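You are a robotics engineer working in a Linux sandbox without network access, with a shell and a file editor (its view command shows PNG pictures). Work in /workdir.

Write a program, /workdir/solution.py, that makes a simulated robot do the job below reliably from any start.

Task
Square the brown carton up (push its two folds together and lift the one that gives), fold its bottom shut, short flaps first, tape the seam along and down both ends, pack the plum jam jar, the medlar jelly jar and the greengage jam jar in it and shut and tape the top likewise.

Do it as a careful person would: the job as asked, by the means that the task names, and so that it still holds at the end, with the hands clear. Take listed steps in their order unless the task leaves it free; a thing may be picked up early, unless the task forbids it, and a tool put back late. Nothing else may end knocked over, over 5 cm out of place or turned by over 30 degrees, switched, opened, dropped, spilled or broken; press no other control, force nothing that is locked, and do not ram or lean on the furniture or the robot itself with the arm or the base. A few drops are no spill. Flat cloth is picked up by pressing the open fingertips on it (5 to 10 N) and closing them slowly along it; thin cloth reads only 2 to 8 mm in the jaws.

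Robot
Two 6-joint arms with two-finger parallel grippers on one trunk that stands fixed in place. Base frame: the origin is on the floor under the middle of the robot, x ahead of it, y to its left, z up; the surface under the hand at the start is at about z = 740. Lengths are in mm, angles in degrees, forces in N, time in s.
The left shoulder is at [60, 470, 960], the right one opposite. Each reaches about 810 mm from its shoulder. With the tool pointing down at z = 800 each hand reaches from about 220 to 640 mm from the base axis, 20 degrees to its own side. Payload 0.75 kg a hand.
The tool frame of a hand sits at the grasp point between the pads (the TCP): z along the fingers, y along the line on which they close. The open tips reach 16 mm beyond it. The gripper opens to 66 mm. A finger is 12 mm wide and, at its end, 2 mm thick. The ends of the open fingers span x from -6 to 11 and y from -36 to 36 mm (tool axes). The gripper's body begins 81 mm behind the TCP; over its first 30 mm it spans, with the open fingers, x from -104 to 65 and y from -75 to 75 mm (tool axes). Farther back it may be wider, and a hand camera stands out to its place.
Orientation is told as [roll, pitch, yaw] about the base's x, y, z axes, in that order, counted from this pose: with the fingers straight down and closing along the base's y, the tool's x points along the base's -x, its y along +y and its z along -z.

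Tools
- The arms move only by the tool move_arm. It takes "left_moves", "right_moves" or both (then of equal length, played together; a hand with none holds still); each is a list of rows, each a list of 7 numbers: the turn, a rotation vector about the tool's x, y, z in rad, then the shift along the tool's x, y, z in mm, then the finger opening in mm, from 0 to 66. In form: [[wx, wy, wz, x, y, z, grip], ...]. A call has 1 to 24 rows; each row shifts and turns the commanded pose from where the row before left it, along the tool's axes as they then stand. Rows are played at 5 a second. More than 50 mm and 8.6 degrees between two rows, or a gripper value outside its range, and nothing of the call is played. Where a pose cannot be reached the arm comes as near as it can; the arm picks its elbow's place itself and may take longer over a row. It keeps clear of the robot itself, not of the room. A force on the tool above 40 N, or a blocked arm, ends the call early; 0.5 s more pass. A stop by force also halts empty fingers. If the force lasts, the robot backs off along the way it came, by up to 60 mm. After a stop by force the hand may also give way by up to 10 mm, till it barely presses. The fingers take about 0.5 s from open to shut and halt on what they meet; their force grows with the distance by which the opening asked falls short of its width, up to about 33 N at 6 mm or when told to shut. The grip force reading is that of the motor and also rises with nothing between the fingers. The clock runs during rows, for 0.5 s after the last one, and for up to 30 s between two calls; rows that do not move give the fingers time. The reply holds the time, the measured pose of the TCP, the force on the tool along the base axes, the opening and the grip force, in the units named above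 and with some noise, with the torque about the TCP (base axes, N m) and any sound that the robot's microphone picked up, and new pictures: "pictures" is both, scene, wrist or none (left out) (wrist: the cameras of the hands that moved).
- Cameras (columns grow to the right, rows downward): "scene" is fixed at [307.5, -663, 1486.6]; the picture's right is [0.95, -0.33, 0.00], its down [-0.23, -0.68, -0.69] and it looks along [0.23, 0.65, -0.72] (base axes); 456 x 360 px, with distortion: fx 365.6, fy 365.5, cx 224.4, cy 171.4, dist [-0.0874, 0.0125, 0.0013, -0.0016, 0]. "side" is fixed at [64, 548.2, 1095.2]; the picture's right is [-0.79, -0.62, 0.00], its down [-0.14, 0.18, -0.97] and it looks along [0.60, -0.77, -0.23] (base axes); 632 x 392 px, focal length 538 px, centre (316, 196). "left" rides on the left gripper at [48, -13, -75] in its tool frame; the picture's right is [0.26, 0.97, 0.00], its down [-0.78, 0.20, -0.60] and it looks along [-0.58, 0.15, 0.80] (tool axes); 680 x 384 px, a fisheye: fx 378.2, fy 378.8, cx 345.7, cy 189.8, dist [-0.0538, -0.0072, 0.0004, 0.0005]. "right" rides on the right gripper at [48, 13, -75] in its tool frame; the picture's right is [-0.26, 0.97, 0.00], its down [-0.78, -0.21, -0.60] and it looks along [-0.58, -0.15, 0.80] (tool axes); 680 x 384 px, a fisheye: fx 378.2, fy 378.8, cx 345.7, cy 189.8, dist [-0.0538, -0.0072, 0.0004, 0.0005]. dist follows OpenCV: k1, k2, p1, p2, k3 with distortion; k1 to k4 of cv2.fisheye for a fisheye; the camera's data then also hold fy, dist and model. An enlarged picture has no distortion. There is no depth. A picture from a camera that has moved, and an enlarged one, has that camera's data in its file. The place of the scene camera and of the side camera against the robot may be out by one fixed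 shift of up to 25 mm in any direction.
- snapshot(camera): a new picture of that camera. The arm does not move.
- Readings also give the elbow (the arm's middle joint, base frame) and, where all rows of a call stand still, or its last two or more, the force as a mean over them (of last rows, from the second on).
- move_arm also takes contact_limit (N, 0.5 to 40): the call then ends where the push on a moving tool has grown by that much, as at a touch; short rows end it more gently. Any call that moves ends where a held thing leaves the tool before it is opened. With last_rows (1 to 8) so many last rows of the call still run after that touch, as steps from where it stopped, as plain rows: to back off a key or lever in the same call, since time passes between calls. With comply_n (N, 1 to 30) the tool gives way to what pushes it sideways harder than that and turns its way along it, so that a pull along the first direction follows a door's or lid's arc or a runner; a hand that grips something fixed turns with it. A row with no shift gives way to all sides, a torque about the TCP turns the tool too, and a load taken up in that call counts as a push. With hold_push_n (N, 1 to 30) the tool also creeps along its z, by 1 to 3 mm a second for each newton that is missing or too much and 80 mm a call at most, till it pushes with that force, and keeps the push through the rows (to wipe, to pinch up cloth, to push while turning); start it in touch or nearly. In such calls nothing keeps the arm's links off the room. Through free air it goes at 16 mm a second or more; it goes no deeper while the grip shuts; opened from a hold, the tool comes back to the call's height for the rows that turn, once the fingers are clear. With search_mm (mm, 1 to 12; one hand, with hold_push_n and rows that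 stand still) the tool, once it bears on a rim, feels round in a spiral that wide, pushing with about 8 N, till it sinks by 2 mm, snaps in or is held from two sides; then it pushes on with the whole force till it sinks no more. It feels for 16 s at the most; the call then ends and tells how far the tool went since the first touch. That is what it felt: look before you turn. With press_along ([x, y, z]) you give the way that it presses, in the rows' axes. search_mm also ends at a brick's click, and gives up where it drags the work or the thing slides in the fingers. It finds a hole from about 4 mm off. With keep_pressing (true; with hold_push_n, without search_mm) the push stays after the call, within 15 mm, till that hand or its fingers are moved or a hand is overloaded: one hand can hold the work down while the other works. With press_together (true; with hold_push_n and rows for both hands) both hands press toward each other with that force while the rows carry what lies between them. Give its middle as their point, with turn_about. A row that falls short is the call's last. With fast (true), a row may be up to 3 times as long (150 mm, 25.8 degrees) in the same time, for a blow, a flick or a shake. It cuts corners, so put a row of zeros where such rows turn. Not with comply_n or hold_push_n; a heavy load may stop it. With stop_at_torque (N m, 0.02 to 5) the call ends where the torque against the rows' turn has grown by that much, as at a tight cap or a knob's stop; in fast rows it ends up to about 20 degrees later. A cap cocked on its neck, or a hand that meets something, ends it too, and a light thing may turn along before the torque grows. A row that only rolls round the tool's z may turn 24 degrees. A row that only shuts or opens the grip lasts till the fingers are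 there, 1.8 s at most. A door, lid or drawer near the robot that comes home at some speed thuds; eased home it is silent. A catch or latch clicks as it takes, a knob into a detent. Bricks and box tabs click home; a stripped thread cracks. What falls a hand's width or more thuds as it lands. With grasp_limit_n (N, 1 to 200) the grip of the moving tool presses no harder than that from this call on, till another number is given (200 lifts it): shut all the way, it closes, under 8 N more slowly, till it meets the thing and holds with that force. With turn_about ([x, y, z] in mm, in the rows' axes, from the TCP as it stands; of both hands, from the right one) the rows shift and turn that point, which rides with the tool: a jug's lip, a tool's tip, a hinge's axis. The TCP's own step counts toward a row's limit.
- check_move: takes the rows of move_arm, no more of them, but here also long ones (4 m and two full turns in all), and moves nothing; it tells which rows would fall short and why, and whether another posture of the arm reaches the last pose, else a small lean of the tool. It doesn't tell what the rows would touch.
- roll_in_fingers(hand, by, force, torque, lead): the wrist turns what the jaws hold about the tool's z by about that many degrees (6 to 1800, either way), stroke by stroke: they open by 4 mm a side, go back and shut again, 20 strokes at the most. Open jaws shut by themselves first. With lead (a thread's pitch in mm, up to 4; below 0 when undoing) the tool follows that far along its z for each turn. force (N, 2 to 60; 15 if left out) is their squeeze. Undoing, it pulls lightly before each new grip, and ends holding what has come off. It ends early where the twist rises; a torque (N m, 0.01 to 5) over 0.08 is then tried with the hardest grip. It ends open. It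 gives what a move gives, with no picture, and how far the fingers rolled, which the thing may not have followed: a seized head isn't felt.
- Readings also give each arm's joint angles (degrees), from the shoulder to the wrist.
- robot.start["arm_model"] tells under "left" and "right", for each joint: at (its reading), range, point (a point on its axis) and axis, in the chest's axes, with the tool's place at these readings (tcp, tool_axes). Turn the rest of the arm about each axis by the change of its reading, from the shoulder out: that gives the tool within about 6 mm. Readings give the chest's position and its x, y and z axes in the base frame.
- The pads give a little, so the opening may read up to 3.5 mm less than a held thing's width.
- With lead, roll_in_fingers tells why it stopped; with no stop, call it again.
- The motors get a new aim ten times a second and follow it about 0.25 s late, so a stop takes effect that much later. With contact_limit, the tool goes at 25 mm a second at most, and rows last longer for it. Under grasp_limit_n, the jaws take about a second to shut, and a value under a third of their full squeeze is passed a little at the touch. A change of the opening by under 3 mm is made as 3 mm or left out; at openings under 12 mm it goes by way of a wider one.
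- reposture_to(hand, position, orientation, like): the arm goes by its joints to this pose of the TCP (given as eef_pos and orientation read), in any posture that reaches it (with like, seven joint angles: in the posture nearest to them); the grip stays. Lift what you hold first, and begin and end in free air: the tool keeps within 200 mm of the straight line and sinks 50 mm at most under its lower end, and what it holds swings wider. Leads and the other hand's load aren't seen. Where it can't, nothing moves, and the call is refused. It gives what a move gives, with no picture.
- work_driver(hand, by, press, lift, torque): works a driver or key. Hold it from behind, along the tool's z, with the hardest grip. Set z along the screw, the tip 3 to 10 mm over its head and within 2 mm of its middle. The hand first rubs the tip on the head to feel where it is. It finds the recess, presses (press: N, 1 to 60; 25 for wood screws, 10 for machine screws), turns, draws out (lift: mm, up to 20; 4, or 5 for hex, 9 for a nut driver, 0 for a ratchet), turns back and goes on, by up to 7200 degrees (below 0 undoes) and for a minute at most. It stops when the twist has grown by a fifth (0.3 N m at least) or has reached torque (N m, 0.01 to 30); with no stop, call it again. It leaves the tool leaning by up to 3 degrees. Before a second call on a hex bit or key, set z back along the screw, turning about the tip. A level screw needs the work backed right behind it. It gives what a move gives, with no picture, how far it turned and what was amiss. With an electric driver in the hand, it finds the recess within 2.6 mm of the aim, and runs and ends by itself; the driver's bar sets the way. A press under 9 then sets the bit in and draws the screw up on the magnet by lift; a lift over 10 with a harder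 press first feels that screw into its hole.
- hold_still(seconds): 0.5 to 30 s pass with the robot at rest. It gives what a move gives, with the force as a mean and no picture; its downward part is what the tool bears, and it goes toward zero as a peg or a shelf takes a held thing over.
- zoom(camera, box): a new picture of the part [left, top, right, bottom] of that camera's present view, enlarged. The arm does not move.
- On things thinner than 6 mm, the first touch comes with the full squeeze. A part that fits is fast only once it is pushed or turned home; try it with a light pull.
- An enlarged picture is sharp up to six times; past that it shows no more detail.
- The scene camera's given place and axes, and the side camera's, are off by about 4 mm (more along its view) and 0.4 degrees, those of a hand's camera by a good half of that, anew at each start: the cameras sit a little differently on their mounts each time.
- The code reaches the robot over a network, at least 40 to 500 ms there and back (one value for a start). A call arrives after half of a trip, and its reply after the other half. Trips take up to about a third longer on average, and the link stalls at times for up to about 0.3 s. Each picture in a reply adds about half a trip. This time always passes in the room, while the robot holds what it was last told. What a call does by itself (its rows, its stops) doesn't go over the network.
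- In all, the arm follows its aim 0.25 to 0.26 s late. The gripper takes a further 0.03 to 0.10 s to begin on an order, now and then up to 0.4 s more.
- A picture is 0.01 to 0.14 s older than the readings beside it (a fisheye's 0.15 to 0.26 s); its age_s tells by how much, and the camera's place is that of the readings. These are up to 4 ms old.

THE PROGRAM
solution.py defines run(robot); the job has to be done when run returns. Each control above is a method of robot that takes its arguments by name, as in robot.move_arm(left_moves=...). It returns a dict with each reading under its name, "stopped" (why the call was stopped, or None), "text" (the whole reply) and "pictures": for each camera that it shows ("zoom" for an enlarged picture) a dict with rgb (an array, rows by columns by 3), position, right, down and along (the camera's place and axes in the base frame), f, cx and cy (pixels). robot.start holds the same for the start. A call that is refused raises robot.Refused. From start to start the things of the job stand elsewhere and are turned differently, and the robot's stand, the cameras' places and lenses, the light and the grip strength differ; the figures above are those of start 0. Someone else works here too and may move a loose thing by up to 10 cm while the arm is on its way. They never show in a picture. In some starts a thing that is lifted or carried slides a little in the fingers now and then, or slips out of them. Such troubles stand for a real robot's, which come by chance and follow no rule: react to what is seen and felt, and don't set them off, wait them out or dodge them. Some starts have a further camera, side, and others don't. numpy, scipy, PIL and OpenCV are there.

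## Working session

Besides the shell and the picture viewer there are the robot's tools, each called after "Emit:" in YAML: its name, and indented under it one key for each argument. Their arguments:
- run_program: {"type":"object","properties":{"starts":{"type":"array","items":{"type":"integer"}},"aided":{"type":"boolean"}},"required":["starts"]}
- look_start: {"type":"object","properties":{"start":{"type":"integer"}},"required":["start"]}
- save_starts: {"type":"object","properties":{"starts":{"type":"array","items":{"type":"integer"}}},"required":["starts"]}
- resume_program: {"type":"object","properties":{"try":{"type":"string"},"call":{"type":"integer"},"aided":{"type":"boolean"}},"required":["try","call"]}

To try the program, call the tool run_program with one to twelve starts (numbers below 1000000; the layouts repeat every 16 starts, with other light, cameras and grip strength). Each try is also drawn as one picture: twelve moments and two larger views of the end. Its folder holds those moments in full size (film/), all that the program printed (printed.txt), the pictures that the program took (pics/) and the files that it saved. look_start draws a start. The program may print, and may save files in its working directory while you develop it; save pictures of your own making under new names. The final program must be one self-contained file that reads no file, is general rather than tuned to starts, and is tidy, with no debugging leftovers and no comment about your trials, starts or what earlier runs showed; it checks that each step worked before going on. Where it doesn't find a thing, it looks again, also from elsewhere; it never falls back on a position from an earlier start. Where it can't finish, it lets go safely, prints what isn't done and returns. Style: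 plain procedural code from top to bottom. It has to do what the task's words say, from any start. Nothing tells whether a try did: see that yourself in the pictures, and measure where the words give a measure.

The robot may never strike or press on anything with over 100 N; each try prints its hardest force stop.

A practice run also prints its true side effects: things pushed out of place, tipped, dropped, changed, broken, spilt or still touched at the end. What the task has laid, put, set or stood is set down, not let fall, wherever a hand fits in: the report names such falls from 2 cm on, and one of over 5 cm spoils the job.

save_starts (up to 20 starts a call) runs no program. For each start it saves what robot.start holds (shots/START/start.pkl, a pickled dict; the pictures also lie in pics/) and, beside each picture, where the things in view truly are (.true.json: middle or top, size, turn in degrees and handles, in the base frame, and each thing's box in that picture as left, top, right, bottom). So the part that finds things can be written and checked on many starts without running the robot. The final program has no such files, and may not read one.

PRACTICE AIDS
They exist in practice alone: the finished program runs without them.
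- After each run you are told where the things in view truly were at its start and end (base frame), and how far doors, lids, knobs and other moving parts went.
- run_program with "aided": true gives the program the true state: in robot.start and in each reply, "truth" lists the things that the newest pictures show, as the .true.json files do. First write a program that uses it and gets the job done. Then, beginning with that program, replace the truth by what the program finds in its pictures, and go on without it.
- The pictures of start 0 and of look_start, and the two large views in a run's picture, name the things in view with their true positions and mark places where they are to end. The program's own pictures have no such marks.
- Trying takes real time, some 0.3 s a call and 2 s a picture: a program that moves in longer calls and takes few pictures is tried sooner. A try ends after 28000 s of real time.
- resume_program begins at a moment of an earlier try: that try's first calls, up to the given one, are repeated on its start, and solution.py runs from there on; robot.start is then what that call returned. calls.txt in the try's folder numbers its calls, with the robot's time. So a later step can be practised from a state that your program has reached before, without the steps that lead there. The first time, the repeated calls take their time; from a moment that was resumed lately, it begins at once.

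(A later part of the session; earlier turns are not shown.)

```bash
cd /workdir; ls; cat dev/x35.py
```

```text
dev
pics
runs
shots
solution.py
src
start0
v
def experiment():
    end=1 if S.ck==9 else -1
    stand_at(work_place(),WORK_BEARING,end); checkpoint('w')
    along,left=seam()
    for side in (left,-left):
        spread_long_flap(side,-19); shot('scene','spread'); survey(8,12)
    stand_at(work_place(),WORK_BEARING,end)
    S.maybe=flap_shapes()
    try: fold_long_flaps(False)
    except Trouble as e: note('TROUBLE',str(e)); back_off()
    set_flaps(0,along,-along); survey(8,12); shot('scene','wrong'); checkpoint('x')
    note('RESULT',attempt(lambda: shut_flaps(end))); shot('scene','end')
```

```bash
cd /workdir; cat src/f_flaps.py
```

```text
# ---------------------------------------------------------------- folding the flaps

def short_pusher(hand, angle, above=2, height=0):
    """The waypoint at which a fingertip bears on a short flap: the right's on the far one, the left's on the near one.

    The fingers are apart at first, so that the pad grips the card and the walls cannot skew away.
    """
    along, left = seam()
    line = crease(-SIDE[hand] * along)
    out, opening = line[2], np.interp(angle, (63, 84), (30, 0))
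    axes = leaning(out, 40, np.cross(out, Z)) if hand == "left" else leaning(turn(Z * -15) @ out, 28, np.cross(Z, out))
    aside, inward = 4 - 40 * out @ left, -axes[:, 1] * np.sign(axes[:, 1] @ out)
    return goal(hand, (on_flap(line, angle, 54 - angle / 14, above) + left * aside + inward * opening / 2 + Z * height, axes), opening)


def holder(tilt, s, height):
    """The right hand's pose in the gap between the short flaps, leaning toward the far one by tilt."""
    along, left = seam()
    axes = turn(left * tilt) @ leaning(-left, 15 - .7 * tilt, left)
    return S.box.middle + along * s - left * 22 + Z * (44.5 + height), axes


def spread_long_flap(side, angle):
    """One hand backs a long wall, while the other one reaches under its flap and bends it outward."""
    along, left = seam()
    backer, pusher = HANDS if side @ left > 0 else HANDS[::-1]
    wall, line = S.box.middle + side * (WIDTH / 2 + CARD + 1), crease(side)
    inside = on_flap(line, flap_angle(side), FLAP, 0) - side * 22 - Z * 14
    arc = [on_flap(line, a, 56, -CARD - 2) for a in np.linspace(flap_angle(side), angle, 4)]
    places, ways = {backer: [wall + side * 30] + [wall] * 5, pusher: [inside + Z * 40, inside] + arc}, {}
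    for hand, out, leans in ((backer, Y * SIDE[backer], (58, 50)), (pusher, -side, (30, 42, 48, 54))):
        choices = [[(p - along * 50, leaning(out, lean, -Z)) for p in places[hand]] for lean in leans]
        ways[hand], (_, q) = first_that_works(lambda way: posture(hand, [way], 0, but=["carton"], least=0, spare=3), choices)
        travel(hand, q, 0)
    steps = [goal(backer, a) | goal(pusher, b) for a, b in zip(ways[backer], ways[pusher])]
    settle(*HANDS)
    glide(*steps[1:3], speed=10)
    force_through(*steps[3:], steps[-1], steps[-1], speed=4)
    truth("spread")  #D
    slacken(*HANDS)
    glide(steps[1], steps[0], speed=10)
    set_flaps(0, side)


def make_way_for_short_flaps():
    """A long flap that leans inward would stop the short ones."""
    left = seam()[1]
    for angle in (-16, -26, -36):
        sides = [side for side in (left, -left) if flap_angle(side) > (1.2 if S.tries else 2.2)]
        for side in sides:
            spread_long_flap(side, max(angle - flap_angle(side), -42))
        if sides:
            survey(8, 12)
            stand_at(work_place(), WORK_BEARING, upper_end(S.box))


def fold_short_flaps():
    """Pushes both short flaps over at once, so that the carton stays where it is, and creases them."""
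    def both(*step):
        return short_pusher("left", *step) | short_pusher("right", *step)

    for hand in HANDS:
        way = [short_pusher(hand, *step)[hand][0] for step in ((0, 14, 50), (0,), (105,))]
        travel(hand, posture(hand, [way + [holder(26, 0, -12), holder(0, 0, -12)] * (hand == "right")], 30, but=["carton"])[1], 30)
    recheck(*HANDS)
    glide(both(0, 12, 25))
    settle(*HANDS)
    glide(both(0, 10))
    force_through(*map(both, np.linspace(0, 105, 11)), both(105), speed=6)
    truth("short held")  #D
    slacken("right")
    force_through(*[both(90 + 3 * min(S.tries, 2))] * 2)


def wedge_short_flaps():
    """The right fingertips slide off the far flap's edge and sink. Spread between both edges, the fingers keep both flaps down."""
    along = seam()[0]
    for tilt, s, height, opening in ((26, 32, 4, 0), (26, 17, -7, 0), (26, 3, -12, 0), (26, -5, -12, 28),
                                     (20, -5, -12, 37), (13, -5, -12, 45), (6, 0, -12, 49), (0, 0, -12, 53)):
        force_through(goal("right", holder(tilt, s, height), opening, along * tilt / 12 * (opening > 0)) | goal("left"), speed=4, spin=3)
    if S.reply["right_ft_force"][2] > 20 + 3 * S.tries:
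        raise Trouble("a short flap jams")
    grip("right", min(width("right") + 3, 53))
    slacken("left")
    glide(short_pusher("left", 88, 12), speed=10)
    shift("left", Z * 45 - along * 45, speed=10)
    truth("wedged")  #D
    set_flaps(90, along, -along)


def fold_long_flaps(wedged):
    """The left hand folds the left flap and backs that wall with its other finger, while the right one folds the right flap."""
    along, left = seam()

    def fork(angle, above, axes):
        return on_flap(crease(left), angle, 46, above) + unit(left - Z) * 33, axes

    def pusher(angle, above):
        return on_flap(crease(-left), angle, 54, above), leaning(-left, 42, left)

    choices = [leaning(left, 45, camera) for camera in (along, -along)]
    ways = [[moved(fork(0, 30, axes), Z * 20), fork(0, 0, axes), fork(90, 0, axes)] for axes in choices]
    number, q = posture("left", ways, but=["carton"])
    travel("left", q, 66)
    follow("left")
    truth("  is", (), ())  #D
    go("left", fork(0, 15, choices[number]))
    settle("left")
    force_through(*[goal("left", fork(min(angle, 90), 1, choices[number])) for angle in range(0, 111, 10)], speed=6)
    truth("left long")  #D
    set_flaps(90, left)
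    if wedged:
        slacken("right")
        grip("right", 36)
        shift("right", Z * 97)
    travel("right", posture("right", [[moved(pusher(0, 35), Z * 20), pusher(0, 0), pusher(90, 0)]], 0, but=["carton"])[1], 0)
    follow("right")
    truth("  is", (), ())  #D
    go("right", pusher(0, 15))
    settle("right")
    force_through(*[goal("right", pusher(min(angle, 90), 1.5)) | goal("left") for angle in range(0, 111, 10)], speed=6)
    truth("right long")  #D
    slacken(*HANDS)
    glide({hand: (moved(aimed(hand), Z * 60 + left * SIDE[hand] * 45), None, None) for hand in HANDS})
    set_flaps(50, left, -left)
    set_flaps(88, along, -along)


def flap_shapes():
    """The carton as it may be after folding some of its upper flaps."""
    along, left = seam()
    keys = [upper_flap(side) for side in (along, -along, left, -left)]
    return [carton(S.box.middle, S.box.axes, S.box.square, {**S.box.flaps, **dict(zip(keys, angles))})
            for angles in ((88, 88, 50, 50), (88, 88, 50, 0), (88, 88, 0, 50), (62, 62, 0, 0), (0, 0, 0, 0))]


def shut_flaps(end):
    stand_at(work_place(), WORK_BEARING, end)
    along, left = seam()
    wedged = max(flap_angle(left), flap_angle(-left)) < 30 or min(flap_angle(along), flap_angle(-along)) < 70
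    if wedged:
        make_way_for_short_flaps()
    S.maybe = flap_shapes()
    if wedged:
        fold_short_flaps()
        wedge_short_flaps()
    fold_long_flaps(wedged)
    survey(8, 12)
    if min(flap_angle(left), flap_angle(-left)) < 35 or min(flap_angle(along), flap_angle(-along)) < 70:
        raise Trouble("the flaps are not folded")
```

Emit:
resume_program:
  try: "082_start201"
  call: 685
  aided: true

```text
start 201: the program ran to its end; ended at 1811 s after 433 calls; force stops 1, the hardest at 42 N; side effects: none; picture: runs/089_start201/film.png
truly, at the start (base frame, mm): brown carton middle [405.0, -180.0, 742.0], turned -90.0 degrees; plum jam jar middle [334.0, 20.0, 772.0], turned 50.0 degrees; brown carton inside top [363.0, -180.0, 813.0], turned -90.0 degrees; medlar jelly jar middle [402.0, 155.0, 772.0], turned -104.0 degrees; greengage jam jar middle [612.0, -48.0, 772.0], turned 80.0 degrees; brown carton left bottom flap middle [325.0, -150.0, 748.0], turned to 0.0 degrees (shut 90.0, open 0.0); brown carton back wall middle [405.0, -320.0, 751.0], turned to 178.0 degrees (shut 90.0, open 0.0); brown carton back bottom flap middle [321.0, -320.0, 751.0], turned to 0.0 degrees (shut 90.0, open 0.0); brown carton left wall middle [405.0, -150.0, 748.0], turned to 2.0 degrees (shut 90.0, open 0.0); brown carton right wall middle [405.0, -350.0, 744.0], turned to 2.0 degrees (shut 90.0, open 0.0); brown carton right bottom flap middle [325.0, -350.0, 744.0], turned to -0.0 degrees (shut 90.0, open 0.0); brown carton front bottom flap middle [321.0, -180.0, 742.0], turned to 0.0 degrees (shut 90.0, open 0.0); brown carton back top flap middle [489.0, -320.0, 751.0], turned to 0.0 degrees (shut 90.0, open 0.0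); brown carton left top flap middle [485.0, -150.0, 748.0], turned to 0.0 degrees (shut 90.0, open 0.0); brown carton right top flap middle [485.0, -350.0, 744.0], turned to -0.0 degrees (shut 90.0, open 0.0); brown carton front top flap middle [489.0, -180.0, 742.0], turned to 0.0 degrees (shut 90.0, open 0.0)
truly, at the end (base frame, mm): brown carton middle [313.0, -167.0, 790.0], turned 148.0 degrees; medlar jelly jar middle [362.0, -163.0, 779.0], turned 68.0 degrees; greengage jam jar middle [313.0, -134.0, 778.0], turned -4.0 degrees; brown carton front top flap middle [327.0, -144.0, 862.0], turned to 48.2 degrees (shut 90.0, open 0.0); brown carton back top flap middle [368.0, -65.0, 860.0], turned to 52.4 degrees (shut 90.0, open 0.0); brown carton right top flap middle [293.0, -68.0, 835.0], turned to 88.7 degrees (shut 90.0, open 0.0); brown carton left top flap middle [404.0, -140.0, 835.0], turned to 88.6 degrees (shut 90.0, open 0.0); brown carton back wall middle [384.0, -41.0, 790.0], turned to 92.8 degrees (shut 90.0, open 0.0); brown carton right wall middle [262.0, -50.0, 790.0], turned to 87.2 degrees (shut 90.0, open 0.0); brown carton left wall middle [435.0, -158.0, 790.0], turned to 87.2 degrees (shut 90.0, open 0.0)
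truly, parts that move: brown carton left bottom flap turns from 90 (shut) to 0 (open) degrees: 0 at the start, -4.4 to 104.3 on the way, 89.6 at the end; brown carton back wall turns from 90 (shut) to 0 (open) degrees: 178 at the start, 45 to 178 on the way, 92.8 at the end; brown carton back bottom flap turns from 90 (shut) to 0 (open) degrees: 0 at the start, -0.9 to 90.3 on the way, 89.9 at the end; brown carton left wall turns from 90 (shut) to 0 (open) degrees: 2 at the start, 2 to 135 on the way, 87.2 at the end; brown carton right wall turns from 90 (shut) to 0 (open) degrees: 2 at the start, 2 to 135 on the way, 87.2 at the end; brown carton right bottom flap turns from 90 (shut) to 0 (open) degrees: -0 at the start, -0 to 110.4 on the way, 89.7 at the end; brown carton front bottom flap turns from 90 (shut) to 0 (open) degrees: 0 at the start, -0.6 to 90.3 on the way, 89.9 at the end; brown carton back top flap turns from 90 (shut) to 0 (open) degrees: 0 at the start, -14.7 to 90 on the way, 52.4 at the end
Trouble: a hand is blocked.
```

```bash
cd /workdir; sed -n 60,330p src/c_vision.py
```

```text
    return carton(vec(x, y, TABLE + CARD + WIDTH / 2 * sin(square)), turn(Z * yaw), square)


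def standing(box):
    return abs(box.axes[2, 1]) > .7


def upper_end(box):
    return 1 if box.axes[2, 1] > 0 else -1


# ---------------------------------------------------------------- the other things' models

SPOKES = unit(np.array([(x, y, z) for x in (-1, 0, 1) for y in (-1, 0, 1) for z in (-1, 0, 1) if x or y or z], float))


def drum(middle, radius, half_height):
    """Points that span an upright cylinder."""
    return np.array([middle + heading(a) * radius + Z * z for a in range(0, 360, 12) for z in (half_height, -half_height)])


def bar(middle, half, rounding):
    """Points that span a block with rounded edges."""
    return np.array([middle + (half - rounding) * corner + spoke * rounding for corner in np.sign(SPOKES[SPOKES.all(1)])
                     for spoke in SPOKES if (spoke * corner >= 0).all()])


# The tape gun's frame has its origin in the roller, x from the handle to the nose and z along the roller, up as it lies.
GUN_HANDLE, GUN_ROLL = bar(vec(-226.5, 31.9, .5), vec(63.7, 10.5, 15.8), 4.2), drum(vec(-104.4, 57.1, 0), 53.8, 24.2)
GUN_PARTS, GUN_MIDDLE = [(GUN_HANDLE, "red"), (GUN_ROLL, "tape")], vec(-138.5, 50.5, 0)
GUN_FROM_ABOVE = {1: GUN_PARTS + [(drum(vec(-104.4, 57.1, 24), 36.6, .5), "red")],
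                  -1: [(np.minimum(GUN_HANDLE, vec(-181, 99, 99)), "red"), (GUN_ROLL[GUN_ROLL[:, 1] > 76], "tape")]}

JARS = {"plum jam jar": "purple", "medlar jelly jar": "orange", "greengage jam jar": "green"}
JAR_RADIUS, JAR_HEIGHT = 25.5, 64.0
LID_CHECK = cv2.getStructuringElement(cv2.MORPH_ELLIPSE, (13, 13))  # Fills the white checks on the lids.
JAR_PARTS = [(np.vstack([drum(Z * 25, JAR_RADIUS, 24), drum(Z * 58, 24.5, 6)]), "other")]

# The leaflet leans back from its origin, the middle of its lower edge, along its x.
LEAFLET_SLOPE, LEAFLET_WIDTH, LEAFLET_LENGTH = vec(.45, 0, .893), 420.0, 297.0


def solids(pose, parts):
    return [(*pose, points, tone) for points, tone in parts]


# ---------------------------------------------------------------- cameras

def project(camera, points):
    c = (points - camera.position) @ camera.axes
    k = camera.dist
    if camera.fisheye:
        r = norm(c[..., :2]) + 1e-9
        t = np.minimum(np.arctan2(r, c[..., 2]), 1.6)
        x, y = np.moveaxis(c[..., :2], -1, 0) * t * (1 + t**2 * (k[0] + t**2 * (k[1] + t**2 * (k[2] + t**2 * k[3])))) / r
    else:
        x, y = np.clip(np.moveaxis(c[..., :2], -1, 0) / np.maximum(c[..., 2], 1), -1.5, 1.5)
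        r2 = x * x + y * y
        s = 1 + r2 * (k[0] + r2 * (k[1] + r2 * k[4]))
        x, y = x * s + 2 * k[2] * x * y + k[3] * (r2 + 2 * x * x), y * s + k[2] * (r2 + 2 * y * y) + 2 * k[3] * x * y
    return np.stack([x, y], -1) * camera.focal + camera.centre


def nudged(camera, d):
    return SimpleNamespace(**{**vars(camera), "position": camera.position + d[:3], "axes": turn(d[3:6]) @ camera.axes})


def placed(view, errors=None):
    """A hand camera's view, put where the arm's errors say that it was."""
    errors = S.errors[view.hand] if errors is None else errors
    p, R = true_pose(view.hand, view.joints[view.hand], errors)
    return SimpleNamespace(**{**vars(view), "position": p + R @ (view.mount[0] + errors[2, :3]),
                              "axes": R @ turn(errors[2, 3:]) @ view.mount[1], "errors": errors})


def ramp(v, low, high):
    return np.clip((v - low) / (high - low), 0, 1)


def thousandths(image):
    """The compact form in which a view keeps its measures; sample reads it."""
    return np.round(np.clip(image, -30, 30) * 1000).astype(np.int16)


def make_view(name, picture, reply):
    """A picture with its camera, its colour measures and the part that the robot itself does not hide."""
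    view = SimpleNamespace(
        hand=name if name in HANDS else None, rgb=picture["rgb"], position=np.array(picture["position"]),
        axes=np.column_stack([picture[k] for k in ("right", "down", "along")]),
        focal=vec(picture["f"], picture.get("fy", picture["f"])), centre=vec(picture["cx"], picture["cy"]),
        dist=picture.get("dist", np.zeros(5)), fisheye=picture.get("model") == "fisheye",
        joints={h: read_joints(reply, h) for h in HANDS})
    if view.hand:
        tcp, R = read_pose(reply, name)
        view.mount = (R.T @ (view.position - tcp) - TCP_TO_TIP, R.T @ view.axes)
        view = placed(view)
    smooth = cv2.GaussianBlur(view.rgb.astype(np.float32), (0, 0), .8) + 4
    red, yellow = np.log(smooth[..., 0] / smooth[..., 1]), np.log(smooth[..., 1] / smooth[..., 2])
    light = np.log(smooth.mean(2) + 10)
    bluish = (red + yellow < -.03) & (red < -.02) & (yellow < .12) & (smooth[..., 2] > 85)
    table = np.median(np.vstack([np.stack([red, yellow, light], -1)[bluish], (-.1, -.04, 5.3)]), 0)
    view.light, view.warmth = thousandths(light), thousandths(red + yellow)
    glow, washed = red + yellow - (255 - smooth[..., 0]) * .003, 1 + ramp(smooth[..., 0], 205, 260)  # Bright colours come out paler.
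    burnt = ramp(smooth, 246, 256)  # What a channel has lost where it is at its top is guessed from the others.
    yellow = yellow * (1 + .6 * burnt[..., 1])
    red, yellow = np.maximum(red, red + (.55 * yellow - red) * burnt[..., 0]) - table[0], yellow - table[1]
    warm, other = ramp(red, 0, .1) * ramp(yellow - .55 * red, 0, .12), ramp(np.hypot(red, .8 * yellow), .07, .18)
    tones = {"brown": warm * ramp(red + yellow, .27, .47), "orange": warm * ramp(glow, .5, .72),
             "red": ramp((red - yellow) * washed, .2, .8) * ramp(yellow, -.3, -.1), "other": other,
             "white": ramp(red + yellow + light - table[2], .05, .3) * ramp(-red - yellow, -.4, -.28),
             "green": ramp(-red, .02, .15) * ramp(yellow, .18, .34), "purple": ramp(red, .12, .28) * ramp(-yellow, .05, .2)}
    tones["ochre"] = (yellow - .7 * red) / .15  # Its steps tell card from other warm colours, in any light.
    tones["tape"] = (tones["brown"] + tones["orange"]) / 2
    tones["chequered"] = ramp(cv2.blur(np.abs(light - cv2.blur(light, (9, 9))), (11, 11)), .03, .07)
    for tone in (*JARS.values(), "other"):
        tones[tone] = cv2.morphologyEx(tones[tone], cv2.MORPH_CLOSE, LID_CHECK)
    view.tones = {tone: thousandths(image) for tone, image in tones.items()}
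    hidden = np.zeros(red.shape, np.uint8)
    for hand in HANDS:
        balls = arm_balls(hand, view.joints[hand], reply[hand + "_gripper_width"])
        n = len(FINGER_BALLS)
        groups = [balls[:n], balls[n:2 * n]] + ([] if hand == name else list(balls[2 * n:, None]))
        for group in groups:
            points = (group[:, None, :3] + SPOKES * (group[:, None, 3:] + (3 if hand == name else 14))).reshape(-1, 3)
            points = points[unit(points - view.position) @ view.axes[:, 2] > .1]
            if len(points):
                cv2.fillConvexPoly(hidden, cv2.convexHull(project(view, points).astype(np.int32)), 1)
    view.clear = thousandths(1.0 - hidden)
    return view


def sample(image, uv):
    uv = np.atleast_3d(uv.astype(np.float32)) if uv.ndim == 3 else uv[None].astype(np.float32)
    return cv2.remap(image, uv[..., 0], uv[..., 1], cv2.INTER_LINEAR).squeeze() / np.float32(1000)


# ---------------------------------------------------------------- searching the table

def ring(middle, radius, count=10):
    return np.array([middle + heading(360 * k / count) * radius for k in range(count)])


def row(start, end, count=6):
    return np.linspace(start, end, count)


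def rectangle(a, b):
    return np.vstack([row(vec(-a, s * b, 0), vec(a, s * b, 0), 9) for s in (1, -1)] + [
        row(vec(s * a, -b, 0), vec(s * a, b, 0), 7) for s in (1, -1)])


# What a thing looks like from above: a tone, a height, whether it shows or not, and points in the thing's frame.
LEAFLET_MARKS = [("white", 740, -1, row(vec(-12, -200, 0), vec(-12, 200, 0), 20)),
                 ("white", 750, 1, row(vec(5, -200, 0), vec(5, 200, 0), 20)),
                 ("white", 770, 1, np.array([(15, v, 0) for v in (-203, 203)])),
                 ("white", 770, -1, np.array([(15, v, 0) for v in (-222, 222)]))]


def gun_marks(side):
    """Upside down (side -1), the gun's plate hides most of its roll."""
    hub = vec(34, 7, 0)
    marks = [("red", 780, 1, row(vec(-50, -19, 0), vec(-140, -19, 0))), ("orange", 794, 1, ring(hub, 45, 20)[2:9]),
             ("red", 780, -1, np.vstack([row(vec(-50, v, 0), vec(-140, v, 0)) for v in (-54, 16)])),
             ("red", 794, 1, ring(hub, 29, 20)[4:7]), ("red", 794, side, ring(hub - Y * 8, 17))]
    return [(*mark[:3], mark[3] * vec(1, side, 1)) for mark in marks]


def jar_marks(name):
    return [(JARS[name], TABLE + JAR_HEIGHT, sign, ring(STILL, radius, 14)) for sign, radius in ((1, 9), (1, 19), (-1, 33))] + [
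        ("other", TABLE, 1, ring(STILL, 18)), ("brown", TABLE, -1, ring(STILL, 50))]


def packed_jar_marks(name):
    return [(tone, TABLE + 2 * CARD + JAR_HEIGHT, 1, ring(STILL, radius, 14)) for tone in (JARS[name], "chequered") for radius in (9, 19)]


def lying_jar_marks(name):
    lid = [(JARS[name], TABLE + 46, 1, row(vec(u, -12, 0), vec(u, 12, 0))) for u in (24, 27)]
    return lid + [("other", TABLE + JAR_RADIUS, sign, rectangle(33 - 10 * sign, 26 - 9 * sign)) for sign in (1, -1)]


def carton_marks(box):
    """The marks of a carton that lies or stands as the given one does."""
    axes = turn(Z * azimuth(box.axes[:, 0]))
    reach = np.array([np.abs((middle - box.middle) @ axes) + np.abs(axes.T @ own) @ half for middle, own, half in panels(box)])
    half, top = reach.max(0)[:2], box.middle[2] + reach[::3, 2].max()
    return [("brown", z, sign, rectangle(*half - 15 * sign)) for z in (TABLE + 8, top - 3) for sign in (1, -1)]


def shows(views, tone, points):
    """From 1 where the views show a tone at the points to -1 where they do not; 0 where none sees them."""
    total, weight = 0, .15
    for view in views:
        uv = project(view, points)
        seen = sample(view.clear, uv) * (first_hit(view.position, points, [DECK], -12) > 1)
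        seen = seen * np.minimum(500 / norm(points - view.position), 1) ** 4
        total, weight = total + seen * (2 * sample(view.tones[tone], uv) - 1), weight + seen
    return total / weight


def search(views, marks, middle, reach, yaws=(0,), step=4):
    """The place within reach of a point and the yaw at which a thing's marks fit best, and how well, up to 1."""
    margin, count = int(max(norm(mark[3]).max() for mark in marks) / step) + 2, int(reach / step)
    line = np.arange(-count - margin, count + margin + 1) * step
    grid = level(middle) + line[:, None, None] * X + line[:, None] * Y
    maps = {(tone, z): shows(views, tone, grid + Z * z).astype(np.float32) for tone, z, _, _ in marks}
    best, size = (-1, None, None), 2 * count + 1
    for yaw in yaws:
        score = 0
        for tone, z, sign, points in marks:
            cells = np.round(points @ turn(Z * yaw).T / step).astype(int) + margin
            score = score + sign * sum(maps[tone, z][i:i + size, j:j + size] for i, j, _ in cells) / len(cells) / len(marks)
        i, j = np.unravel_index(cv2.blur(score, (3, 3)).argmax(), score.shape)
        best = max(best, (score[i, j], grid[i + margin, j + margin], yaw), key=lambda b: b[0])
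    return best[1], best[2], best[0]


# ---------------------------------------------------------------- fitting outlines

def first_hit(eye, points, blocks, shrink=0.0):
    """The share of the way from the eye to each point at which a block is first met."""
    first = np.full(points.shape[:-1], np.inf)
    for middle, axes, half in blocks:
        start, way = (eye - middle) @ axes, (points - eye) @ axes + 1e-9
        a, b = (shrink - half - start) / way, (half - shrink - start) / way
        enter, leave = np.minimum(a, b).max(-1), np.maximum(a, b).min(-1)
        first = np.where((enter < leave) & (enter > 0), np.minimum(first, enter), first)
    return first


def block_points(blocks, index, local):
    middles, axes = (np.array([b[k] for b in blocks])[index] for k in (0, 1))
    return middles + np.einsum("nij,nj->ni", axes, local)


def outline(eye, blocks, spacing=9):
    """Points on the blocks' visible outlines: block, place and outward way in its axes, and whether
    only background lies beyond."""
    index, local, outward = [], [], []
    for i, (middle, axes, half) in enumerate(blocks):
        seen_from = (eye - middle) @ axes
        for k in np.flatnonzero(half > 5):
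            u, v = (k + 1) % 3, (k + 2) % 3
            for su, sv in ((1, 1), (1, -1), (-1, 1), (-1, -1)):
                if (su * seen_from[u] > half[u]) == (sv * seen_from[v] > half[v]):
                    continue
                n = int(2 * half[k] / spacing)
                p = np.zeros((n, 3))
                p[:, k], p[:, u], p[:, v] = ((np.arange(n) + .5) / n * 2 - 1) * half[k], su * half[u], sv * half[v]
                way = unit(np.cross(p - seen_from, np.eye(3)[k]))
                index += [i] * n
                local.append(p)
                outward.append(way * np.sign(way[:, u] * su + way[:, v] * sv)[:, None])
    index, local, outward = np.array(index), np.vstack(local), np.vstack(outward)
    points = block_points(blocks, index, local)
    distance = norm(points - eye)
    near, far = (block_points(blocks, index, local + d * outward) for d in (2.5, 6))
    beyond = first_hit(eye, near, blocks)
    keep = (first_hit(eye, points, blocks, .3) > 1 - 2 / distance) & (beyond > 1 + 8 / distance)
    keep &= first_hit(eye, points, [DECK], -12) > 1
    return index[keep], local[keep], outward[keep], (np.isinf(beyond) & np.isinf(first_hit(eye, far, blocks)))[keep]


def silhouette(eye, shapes, spacing=4):
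    """The same for convex solids, each as if it stood alone."""
    rows = []
    for i, (origin, axes, points, _) in enumerate(shapes):
        hull = ConvexHull(np.vstack([(eye - origin) @ axes, points]))
        for corners, plane in zip(hull.simplices, hull.equations):
            if 0 in corners:
                a, b = hull.points[corners[corners > 0]]
```

```bash
cd /workdir; sed -n 1,260p src/h_tape.py
```

```text
# ---------------------------------------------------------------- the tape gun

GUN_WEIGHT, ROLLER, GUN_TAIL = 4.7, 12.0, 281.0
GUN_EASE = 17  # An easy grip lets the gun droop all the way.
GUN_BALLS = np.array([(-104 + u, 57 + v, 0, 40) for u in (-20, 20) for v in (-20, 20)] + [
    (0, 5, 14, 20), (0, 5, -12, 20), (-35, 20, 0, 28), (-150, 0, -18, 14)] + [(u, 32, 0, 19) for u in (-180, -215, -250, -280)], float)

# Taken from above, the gun droops in the fingers till its handle's tail rests under the gripper's body.
# In the gun's frame: the fingertips as they take it and as they hold it, and the point that it turns about.
GUN_TAKEN, GUN_HELD, GUN_PIVOT, DROOP = vec(-181, 32, -25), vec(-180, 33, -23), vec(-189, 32, -12), 45
GUN_AXES = tool_axes(X * sin(DROOP) - Z * cos(DROOP), X).T
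GUN_SWINGS = (0, -3, 3, -6, 6, -9, 9, -12, 12)  # Turns that may keep the wrist off its limit.
GUN_VEER = (5, -3)  # Makes up for how the gun's weight bends the hand, with the gun low and upright.
SQUINT = vec(1, 2, 2, 1, 0, 0)  # So much of the seat that the camera sees at first is put down to its mount.
ODD_SEATS = [vec(-4 - .6 * slide, 0, 2 + slide, 0, rise, 0) for slide in (0, 12, 24) for rise in (5, 20, 35)]

# To lay a hanging gun down: the hand's lean, the gun's droop, its height and the share of its weight that the hand bears.
# The hand turns as the nose comes down, and so sends it forward. Set down upright, the gun would jam on its roller.
GUN_LAYING = ((0, 72, 55, 1), (25, 72, 45, 1), (42, 72, 18, 1), (50, 62, 0, .5), (40, 46, 0, .3), (25, 30, 0, .3),
              (12, 15, 0, .2), (0, 2.5, 0, 0))


def gun_at(x, y, yaw, side=1):
    """The pose of the gun as it lies with its middle at a place, on its plate (side 1) or on its roll (side -1)."""
    axes = turn(Z * yaw) @ turn(X * 90 * (1 - side)) @ turn(Y * 2 * (1 - side))
    return vec(x, y, TABLE + 28.5 + 1.5 * side) - axes @ GUN_MIDDLE, axes


def put_gun(pose):
    S.gun, S.things["gun"] = pose, [(gun_middle(pose), pose[1], vec(154, 63, 29))]


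def twist_of(axes, push):
    """How a press with the roller and the gun's own weight turn it in the soft pads, in tool axes."""
    torque = np.cross(axes @ S.point["right"], -push) + np.cross(axes @ S.load["right"][:, :3].mean(0), -Z * GUN_WEIGHT)
    twist = 18 * torque @ axes[:, 2] / 1000
    return turn(vec(0, .8 * max(twist - 4, 0), twist))


def held_gun(x, twist):
    """The gun's pose in tool axes, if it is shifted and turned by x from its usual seat and twisted."""
    axes = twist @ turn(x[3:]) @ GUN_AXES
    return GUN_AXES @ (GUN_PIVOT - GUN_HELD) + x[:3] - axes @ GUN_PIVOT, axes


def seat_gun(x):
    S.seat, (roller, axes) = x, held_gun(x, np.eye(3))
    S.point["right"], S.load["right"], S.weight["right"] = roller, carried(GUN_BALLS, (roller, axes)), GUN_WEIGHT


def see_gun():
    """Finds in the right hand's own picture how the gun sits in its fingers."""
    view = look("right")
    view.clear[:] = thousandths(1)
    p, R = where("right")
    twist = twist_of(R, S.push["right"])

    def fit(seat):
        def model(view, x):
            roller, axes = held_gun(seat + x, twist)
            return view, solids((p + R @ roller, R @ axes), GUN_PARTS)

        x, _, share = fit_outline([view], model, vec(3, 1.5, 3, 3.5, 3.5, 8), (24, 16, 10, 6, 4, 2.5, 1.5, 1.5))
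        return seat + x, share

    seat, share = fit((S.seat + S.squint) * vec(1, 1, 1, 1, 1, 0))
    if share < .8:
        seat, share = max((seat, share + .08), *map(fit, ODD_SEATS), key=lambda found: found[1])
    note("   seat", seat, share, S.reply["right_grip_force"])  #D
    if share > .6:
        seat_gun(seat - S.squint)
    if share <= .6 or abs(GUN_AXES[:, 2] @ S.seat[:3]) > 16:
        raise Trouble("the tape gun does not sit in the fingers as it should")


def roller_at(s, height, pitch, press=0, down=0):
    """The right hand's waypoint for the roller at s along the seam and at a height over the flaps.

    pitch is how steeply the gun points down; the roller presses along the seam and downward.
    """
    along, left = seam()
    nose, push = along * cos(pitch) - Z * sin(pitch), along * press - Z * down
    gun = np.column_stack([nose, np.cross(nose, left), -left])
    roller, axes = held_gun(S.seat, twist_of(gun @ GUN_AXES.T, push))
    R = gun @ axes.T
    spot = S.box.middle + along * s + Z * (HALF_HEIGHT + height) + left * np.interp(pitch, (25, 90), GUN_VEER)
    return goal("right", (spot - R @ roller, R), None, push)


def roll(*steps, pressing=None, times=1):
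    """Rolls along steps of roller_at; then trims the orders, except in the direction of pressing."""
    glide(*[roller_at(*step) for step in steps], speed=4, spin=2.5)
    for _ in range(times if pressing is not None else 0):
        if correct("right", 2.5, .6, pressing) > 1.5 and times > 1:
            glide(goal("right"), goal("right"))
    note(steps[-1], "lag", np.round(np.array([seam()[0], Z, -seam()[1]]) @ lag("right")))  #D
    roller_truth()  #D


def fit_gun(views, place, yaw, side=1):
    def model(view, x):
        return view, solids(gun_at(*vec(*place[:2], yaw) + x, side), GUN_FROM_ABOVE[side])

    x, _, share = fit_outline(views, model, vec(8, 8, 3), (16, 10, 6, 4, 2.5, 1.5))
    note("gun", vec(*place[:2], yaw) + x, x, share, D.last.get("red tape gun", {}).get("centre"), D.last.get("red tape gun", {}).get("yaw"))  #D
    return gun_at(*vec(*place[:2], yaw) + x, side), share


def gun_middle(pose):
    return pose[0] + pose[1] @ GUN_MIDDLE


def recheck_gun():
    """A last look from over the gun. Returns its pose as it shows from there."""
    seen, share = fit_gun([look("right")], gun_middle(S.gun), azimuth(S.gun[1][:, 0]), np.sign(S.gun[1][2, 2]))
    if (share < .5 or norm(gun_middle(seen) - gun_middle(S.gun)) > 14) and S.tries < 2:
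        raise Trouble("the tape gun is not where it was")
    return seen if share > .5 else S.gun


def locate_gun():
    """Finds the gun where it was left, or else farther and farther round about."""
    def sought(side):
        place, yaw, score = search(views, gun_marks(side), target, reach, range(0, 360, 4))
        pose, share = fit_gun(views, place, yaw, side)
        note("   score", score, side)  #D
        return pose, score + share

    views, thought = [], gun_middle(S.gun)
    for target, bearing, distance, reach in ((thought, 150, 320, 130), (thought, 200, 420, 200), (vec(290, -330, TABLE), -20, 430, 300),
                                             (vec(520, -480, TABLE), 200, 480, 400), (vec(500, -200, TABLE), -90, 480, 400)):
        with suppress(Unreachable):
            face("right", target, bearing, 72, distance)
        views.append(look("right"))
        pose, fit = max(map(sought, (1, -1)), key=lambda found: found[1])
        if fit > 1.45 - .08 * len(views):
            if S.gun_home is None or norm(gun_middle(pose) - thought) > 40 and not S.gun_astray:
                S.gun_home = pose
            put_gun(pose)
            return
    raise Trouble("the tape gun is not to be seen")


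def gun_grasp(swing):
    return S.gun[0] + S.gun[1] @ GUN_TAKEN, S.gun[1] @ tool_axes(-Z, heading(swing))


def fetch_gun():
    swing, (_, q) = first_that_works(
        lambda swing: posture("right", [[moved(gun_grasp(swing), Z * 90), gun_grasp(swing)]], 44, but=["gun"], spare=4), GUN_SWINGS)
    travel("right", q, 44)
    recheck_gun()
    pose = gun_grasp(swing)
    go("right", moved(pose, Z * 55))
    settle("right")
    go("right", pose, speed=10)
    settle("right")
    take_hold("right", "tape gun", GUN_EASE)
    del S.things["gun"]
    S.gun_astray, S.squint = True, np.zeros(6)
    S.weight["right"], S.load["right"] = GUN_WEIGHT / 2, NOWHERE
    go("right", moved(pose, Z * 200), speed=8)
    seat_gun(S.squint)
    grip("right", 0, grasp_limit_n=FULL_GRIP)
    see_gun()
    if S.seat[4] > 5:
        grip("right", 0, grasp_limit_n=GUN_EASE * .7)
        wait(1)
        grip("right", 0, grasp_limit_n=FULL_GRIP)
        see_gun()
    S.squint = np.clip(S.seat, -SQUINT, SQUINT)
    seat_gun(S.seat - S.squint)


def return_gun():
    """Sets the gun's nose down first and lowers its handle."""
    middle, (roller, axes) = gun_middle(S.gun_home), held_gun(S.seat * vec(1, 0, 1, 0, 1, 0), np.eye(3))
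    held, hanging = -roller @ axes, DROOP - S.seat[4]

    def pose(swing, droop, height=0):
        axes, edge = turn(Z * swing) @ S.gun_home[1], vec(8, 0, -28)
        return (middle + axes @ (edge - GUN_MIDDLE + Z * height) + turn(axes[:, 1] * droop) @ axes @ (held - edge),
                axes @ tool_axes(-Z, X))

    swing, (_, q) = first_that_works(
        lambda swing: posture("right", [[pose(swing, hanging, 50), pose(swing, 20), pose(swing, 0)]], 18, spare=4), GUN_SWINGS)
    travel("right", q, pace=.6)
    settle("right")
    go("right", pose(swing, hanging), speed=8)
    S.weight["right"] = GUN_WEIGHT / 2
    go("right", pose(swing, hanging * 2 / 3), pose(swing, hanging / 3), speed=8)
    S.weight["right"] = 0
    go("right", pose(swing, 0, -1), speed=8)
    settle("right")
    let_go("right", 44)
    shift("right", Z * 100)
    axes = turn(Z * swing) @ S.gun_home[1]
    put_gun((middle - axes @ GUN_MIDDLE, axes))


def tail_pose(gun, back, camera, lean=0, droop=0, rise=0):
    """The fingertips round the handle, so far back from the roller, of a gun that is tipped up on its nose by droop."""
    nose, across = unit(level(gun[1][:, 0])), unit(level(gun[1][:, 1]))
    pivot = level(gun[0] + gun[1] @ vec(8, 32, 0)) + Z * (TABLE + rise) + turn(np.cross(Z, nose) * droop) @ (Z * 22 - nose * back)
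    axes = turn(np.cross(nose, Z) * lean) @ tool_axes(-Z, np.cross(across, Z) * camera)
    return pivot + axes[:, 2] * 13, axes


def carry_gun_home():
    """Lifts the gun by its handle till it hangs, and lays it down in its place. Held by the very tail, it can be turned over."""
    def plan(choice):
        back, least, lean, camera, swing = choice
        side = np.sign((S.gun_home if back == GUN_TAIL else S.gun)[1][2, 2])
        home = gun_at(*gun_middle(S.gun_home)[:2], azimuth(S.gun_home[1][:, 0]) + swing, side)
        grasp = tail_pose(S.gun, back, camera, lean)
        out = level(grasp[0] - SHOULDER["right"])
        hang = level(SHOULDER["right"]) + unit(out) * np.clip(norm(out), 300, 440) + Z * (TABLE + back + 30), tail_pose(S.gun, back, camera)[1]
        down = [tail_pose(home, back, camera, *step[:3]) for step in GUN_LAYING]
        return (posture("right", [[moved(grasp, Z * 90), grasp, hang]], 50, but=["gun"], least=least, spare=4)[1], hang,
                posture("right", [down], 22, but=["gun"], least=0, spare=4)[1], down, home)

    rest("left")
    choices = product((GUN_TAIL, 250, 220), (28, 0, -8), (0, 20, -20, 40, -40), (1, -1), (0, 15, -15))
    (back, _, lean, camera, _), (first, hang, second, down, home) = first_that_works(plan, choices)
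    note("carry", back, camera, lean, _)  #D
    travel("right", first, 50)
    grasp = tail_pose(recheck_gun(), back, camera, lean)
    go("right", moved(grasp, Z * 50))
    settle("right")
    go("right", grasp, speed=10)
    settle("right")
    take_hold("right", "tape gun", GUN_EASE)
    del S.things["gun"]
    S.weight["right"], S.load["right"] = GUN_WEIGHT, NOWHERE
    try:
        go("right", moved(grasp, Z * 100), hang, speed=10)
        gun_truth("lifted")  #D
        grip("right", 0, grasp_limit_n=GUN_EASE * 1.3)
        S.load["right"] = np.array([(0, 0, back - up, radius) for up, radius in ((200, 25), (126, 75), (50, 45))], float)
        travel("right", second, pace=.5)
        settle("right")
        gun_truth("hang")  #D
        for pose, step in zip(down[1:], GUN_LAYING[1:]):
            S.weight["right"] = GUN_WEIGHT * step[3]
            if not go("right", pose, speed=8):
                break
            gun_truth(step[1])  #D
    finally:
        S.weight["right"] = 0
    let_go("right", 50)
    shift("right", Z * 100)
    put_gun(home)


def stow_gun():
    """Sees to it that the gun lies where it was found."""
    for _ in range(4):
        locate_gun()
```

```bash
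cd /workdir; sed -n 258,290p src/h_tape.py; cat runs/089_start201/printed.txt | cut -c1-220 | head -150; ls runs/089_start201 | head -80 | tr '\n' ' '
```

```text
    """Sees to it that the gun lies where it was found."""
    for _ in range(4):
        locate_gun()
        if norm(gun_middle(S.gun) - gun_middle(S.gun_home)) < 35 and norm(turn_of(S.gun[1] @ S.gun_home[1].T)) < 22:
            S.gun_astray = False
            return
        carry_gun_home()
    raise Trouble("the tape gun does not lie in its place")


def lift_left():
    slacken("left")
    p, R = aimed("left")
    glide(goal("left", (p + Z * 8, R), None, STILL), goal("left", (p + Z * 50 - R[:, 2] * 25, R)))


def hold_long_flaps():
    """The left fingertips press both long flaps shut near the robot's end of the seam."""
    along, left = seam()
    spot = S.box.middle + Z * HALF_HEIGHT - along * 55
    choices = [leaning(-along, 35, camera) for camera in (along, -along)]
    number, q = posture("left", [[(spot + Z * z, axes) for z in (80, 0)] for axes in choices], but=["carton"])
    travel("left", q, 46)
    recheck("left")
    go("left", (spot + Z * 48, choices[number]))
    settle("left")
    glide(*[goal("left", (spot + Z * z, choices[number]), opening, -Z * push)
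            for z, opening, push in ((22, 46, 10), (10, 34, 14), (1, 24, 17))], speed=4)
    settle("left", most=5)
    truth("held")  #D
    S.maybe = flap_shapes()[:1]
    set_flaps(90, along, -along, left, -left)

Trouble: a hand is blocked.
03_carried.png 06_spread.png 07_spread.png 10_spread.png 11_spread.png 15_left long.png 17_right long.png 20_wrong.png 23_carried.png 26_spread.png 35_carried.png 38_spread.png 39_spread.png 44_carried.png 49_short held.png 50_wedged.png 52_left long.png 54_right long.png 57_end.png calls.txt ck_w.pkl ck_x.pkl film film.png log.txt pics printed.txt servo.pkl solution.py v001.pkl v002.pkl v004.pkl v005.pkl v008.pkl v009.pkl v012.pkl v013.pkl v014.pkl v016.pkl v018.pkl v019.pkl v021.pkl v022.pkl v024.pkl v025.pkl v027.pkl v028.pkl v029.pkl v030.pkl v031.pkl v032.pkl v033.pkl v034.pkl v036.pkl v037.pkl v040.pkl v041.pkl v042.pkl v043.pkl v045.pkl v046.pkl v047.pkl v048.pkl v051.pkl v053.pkl v055.pkl v056.pkl 
```

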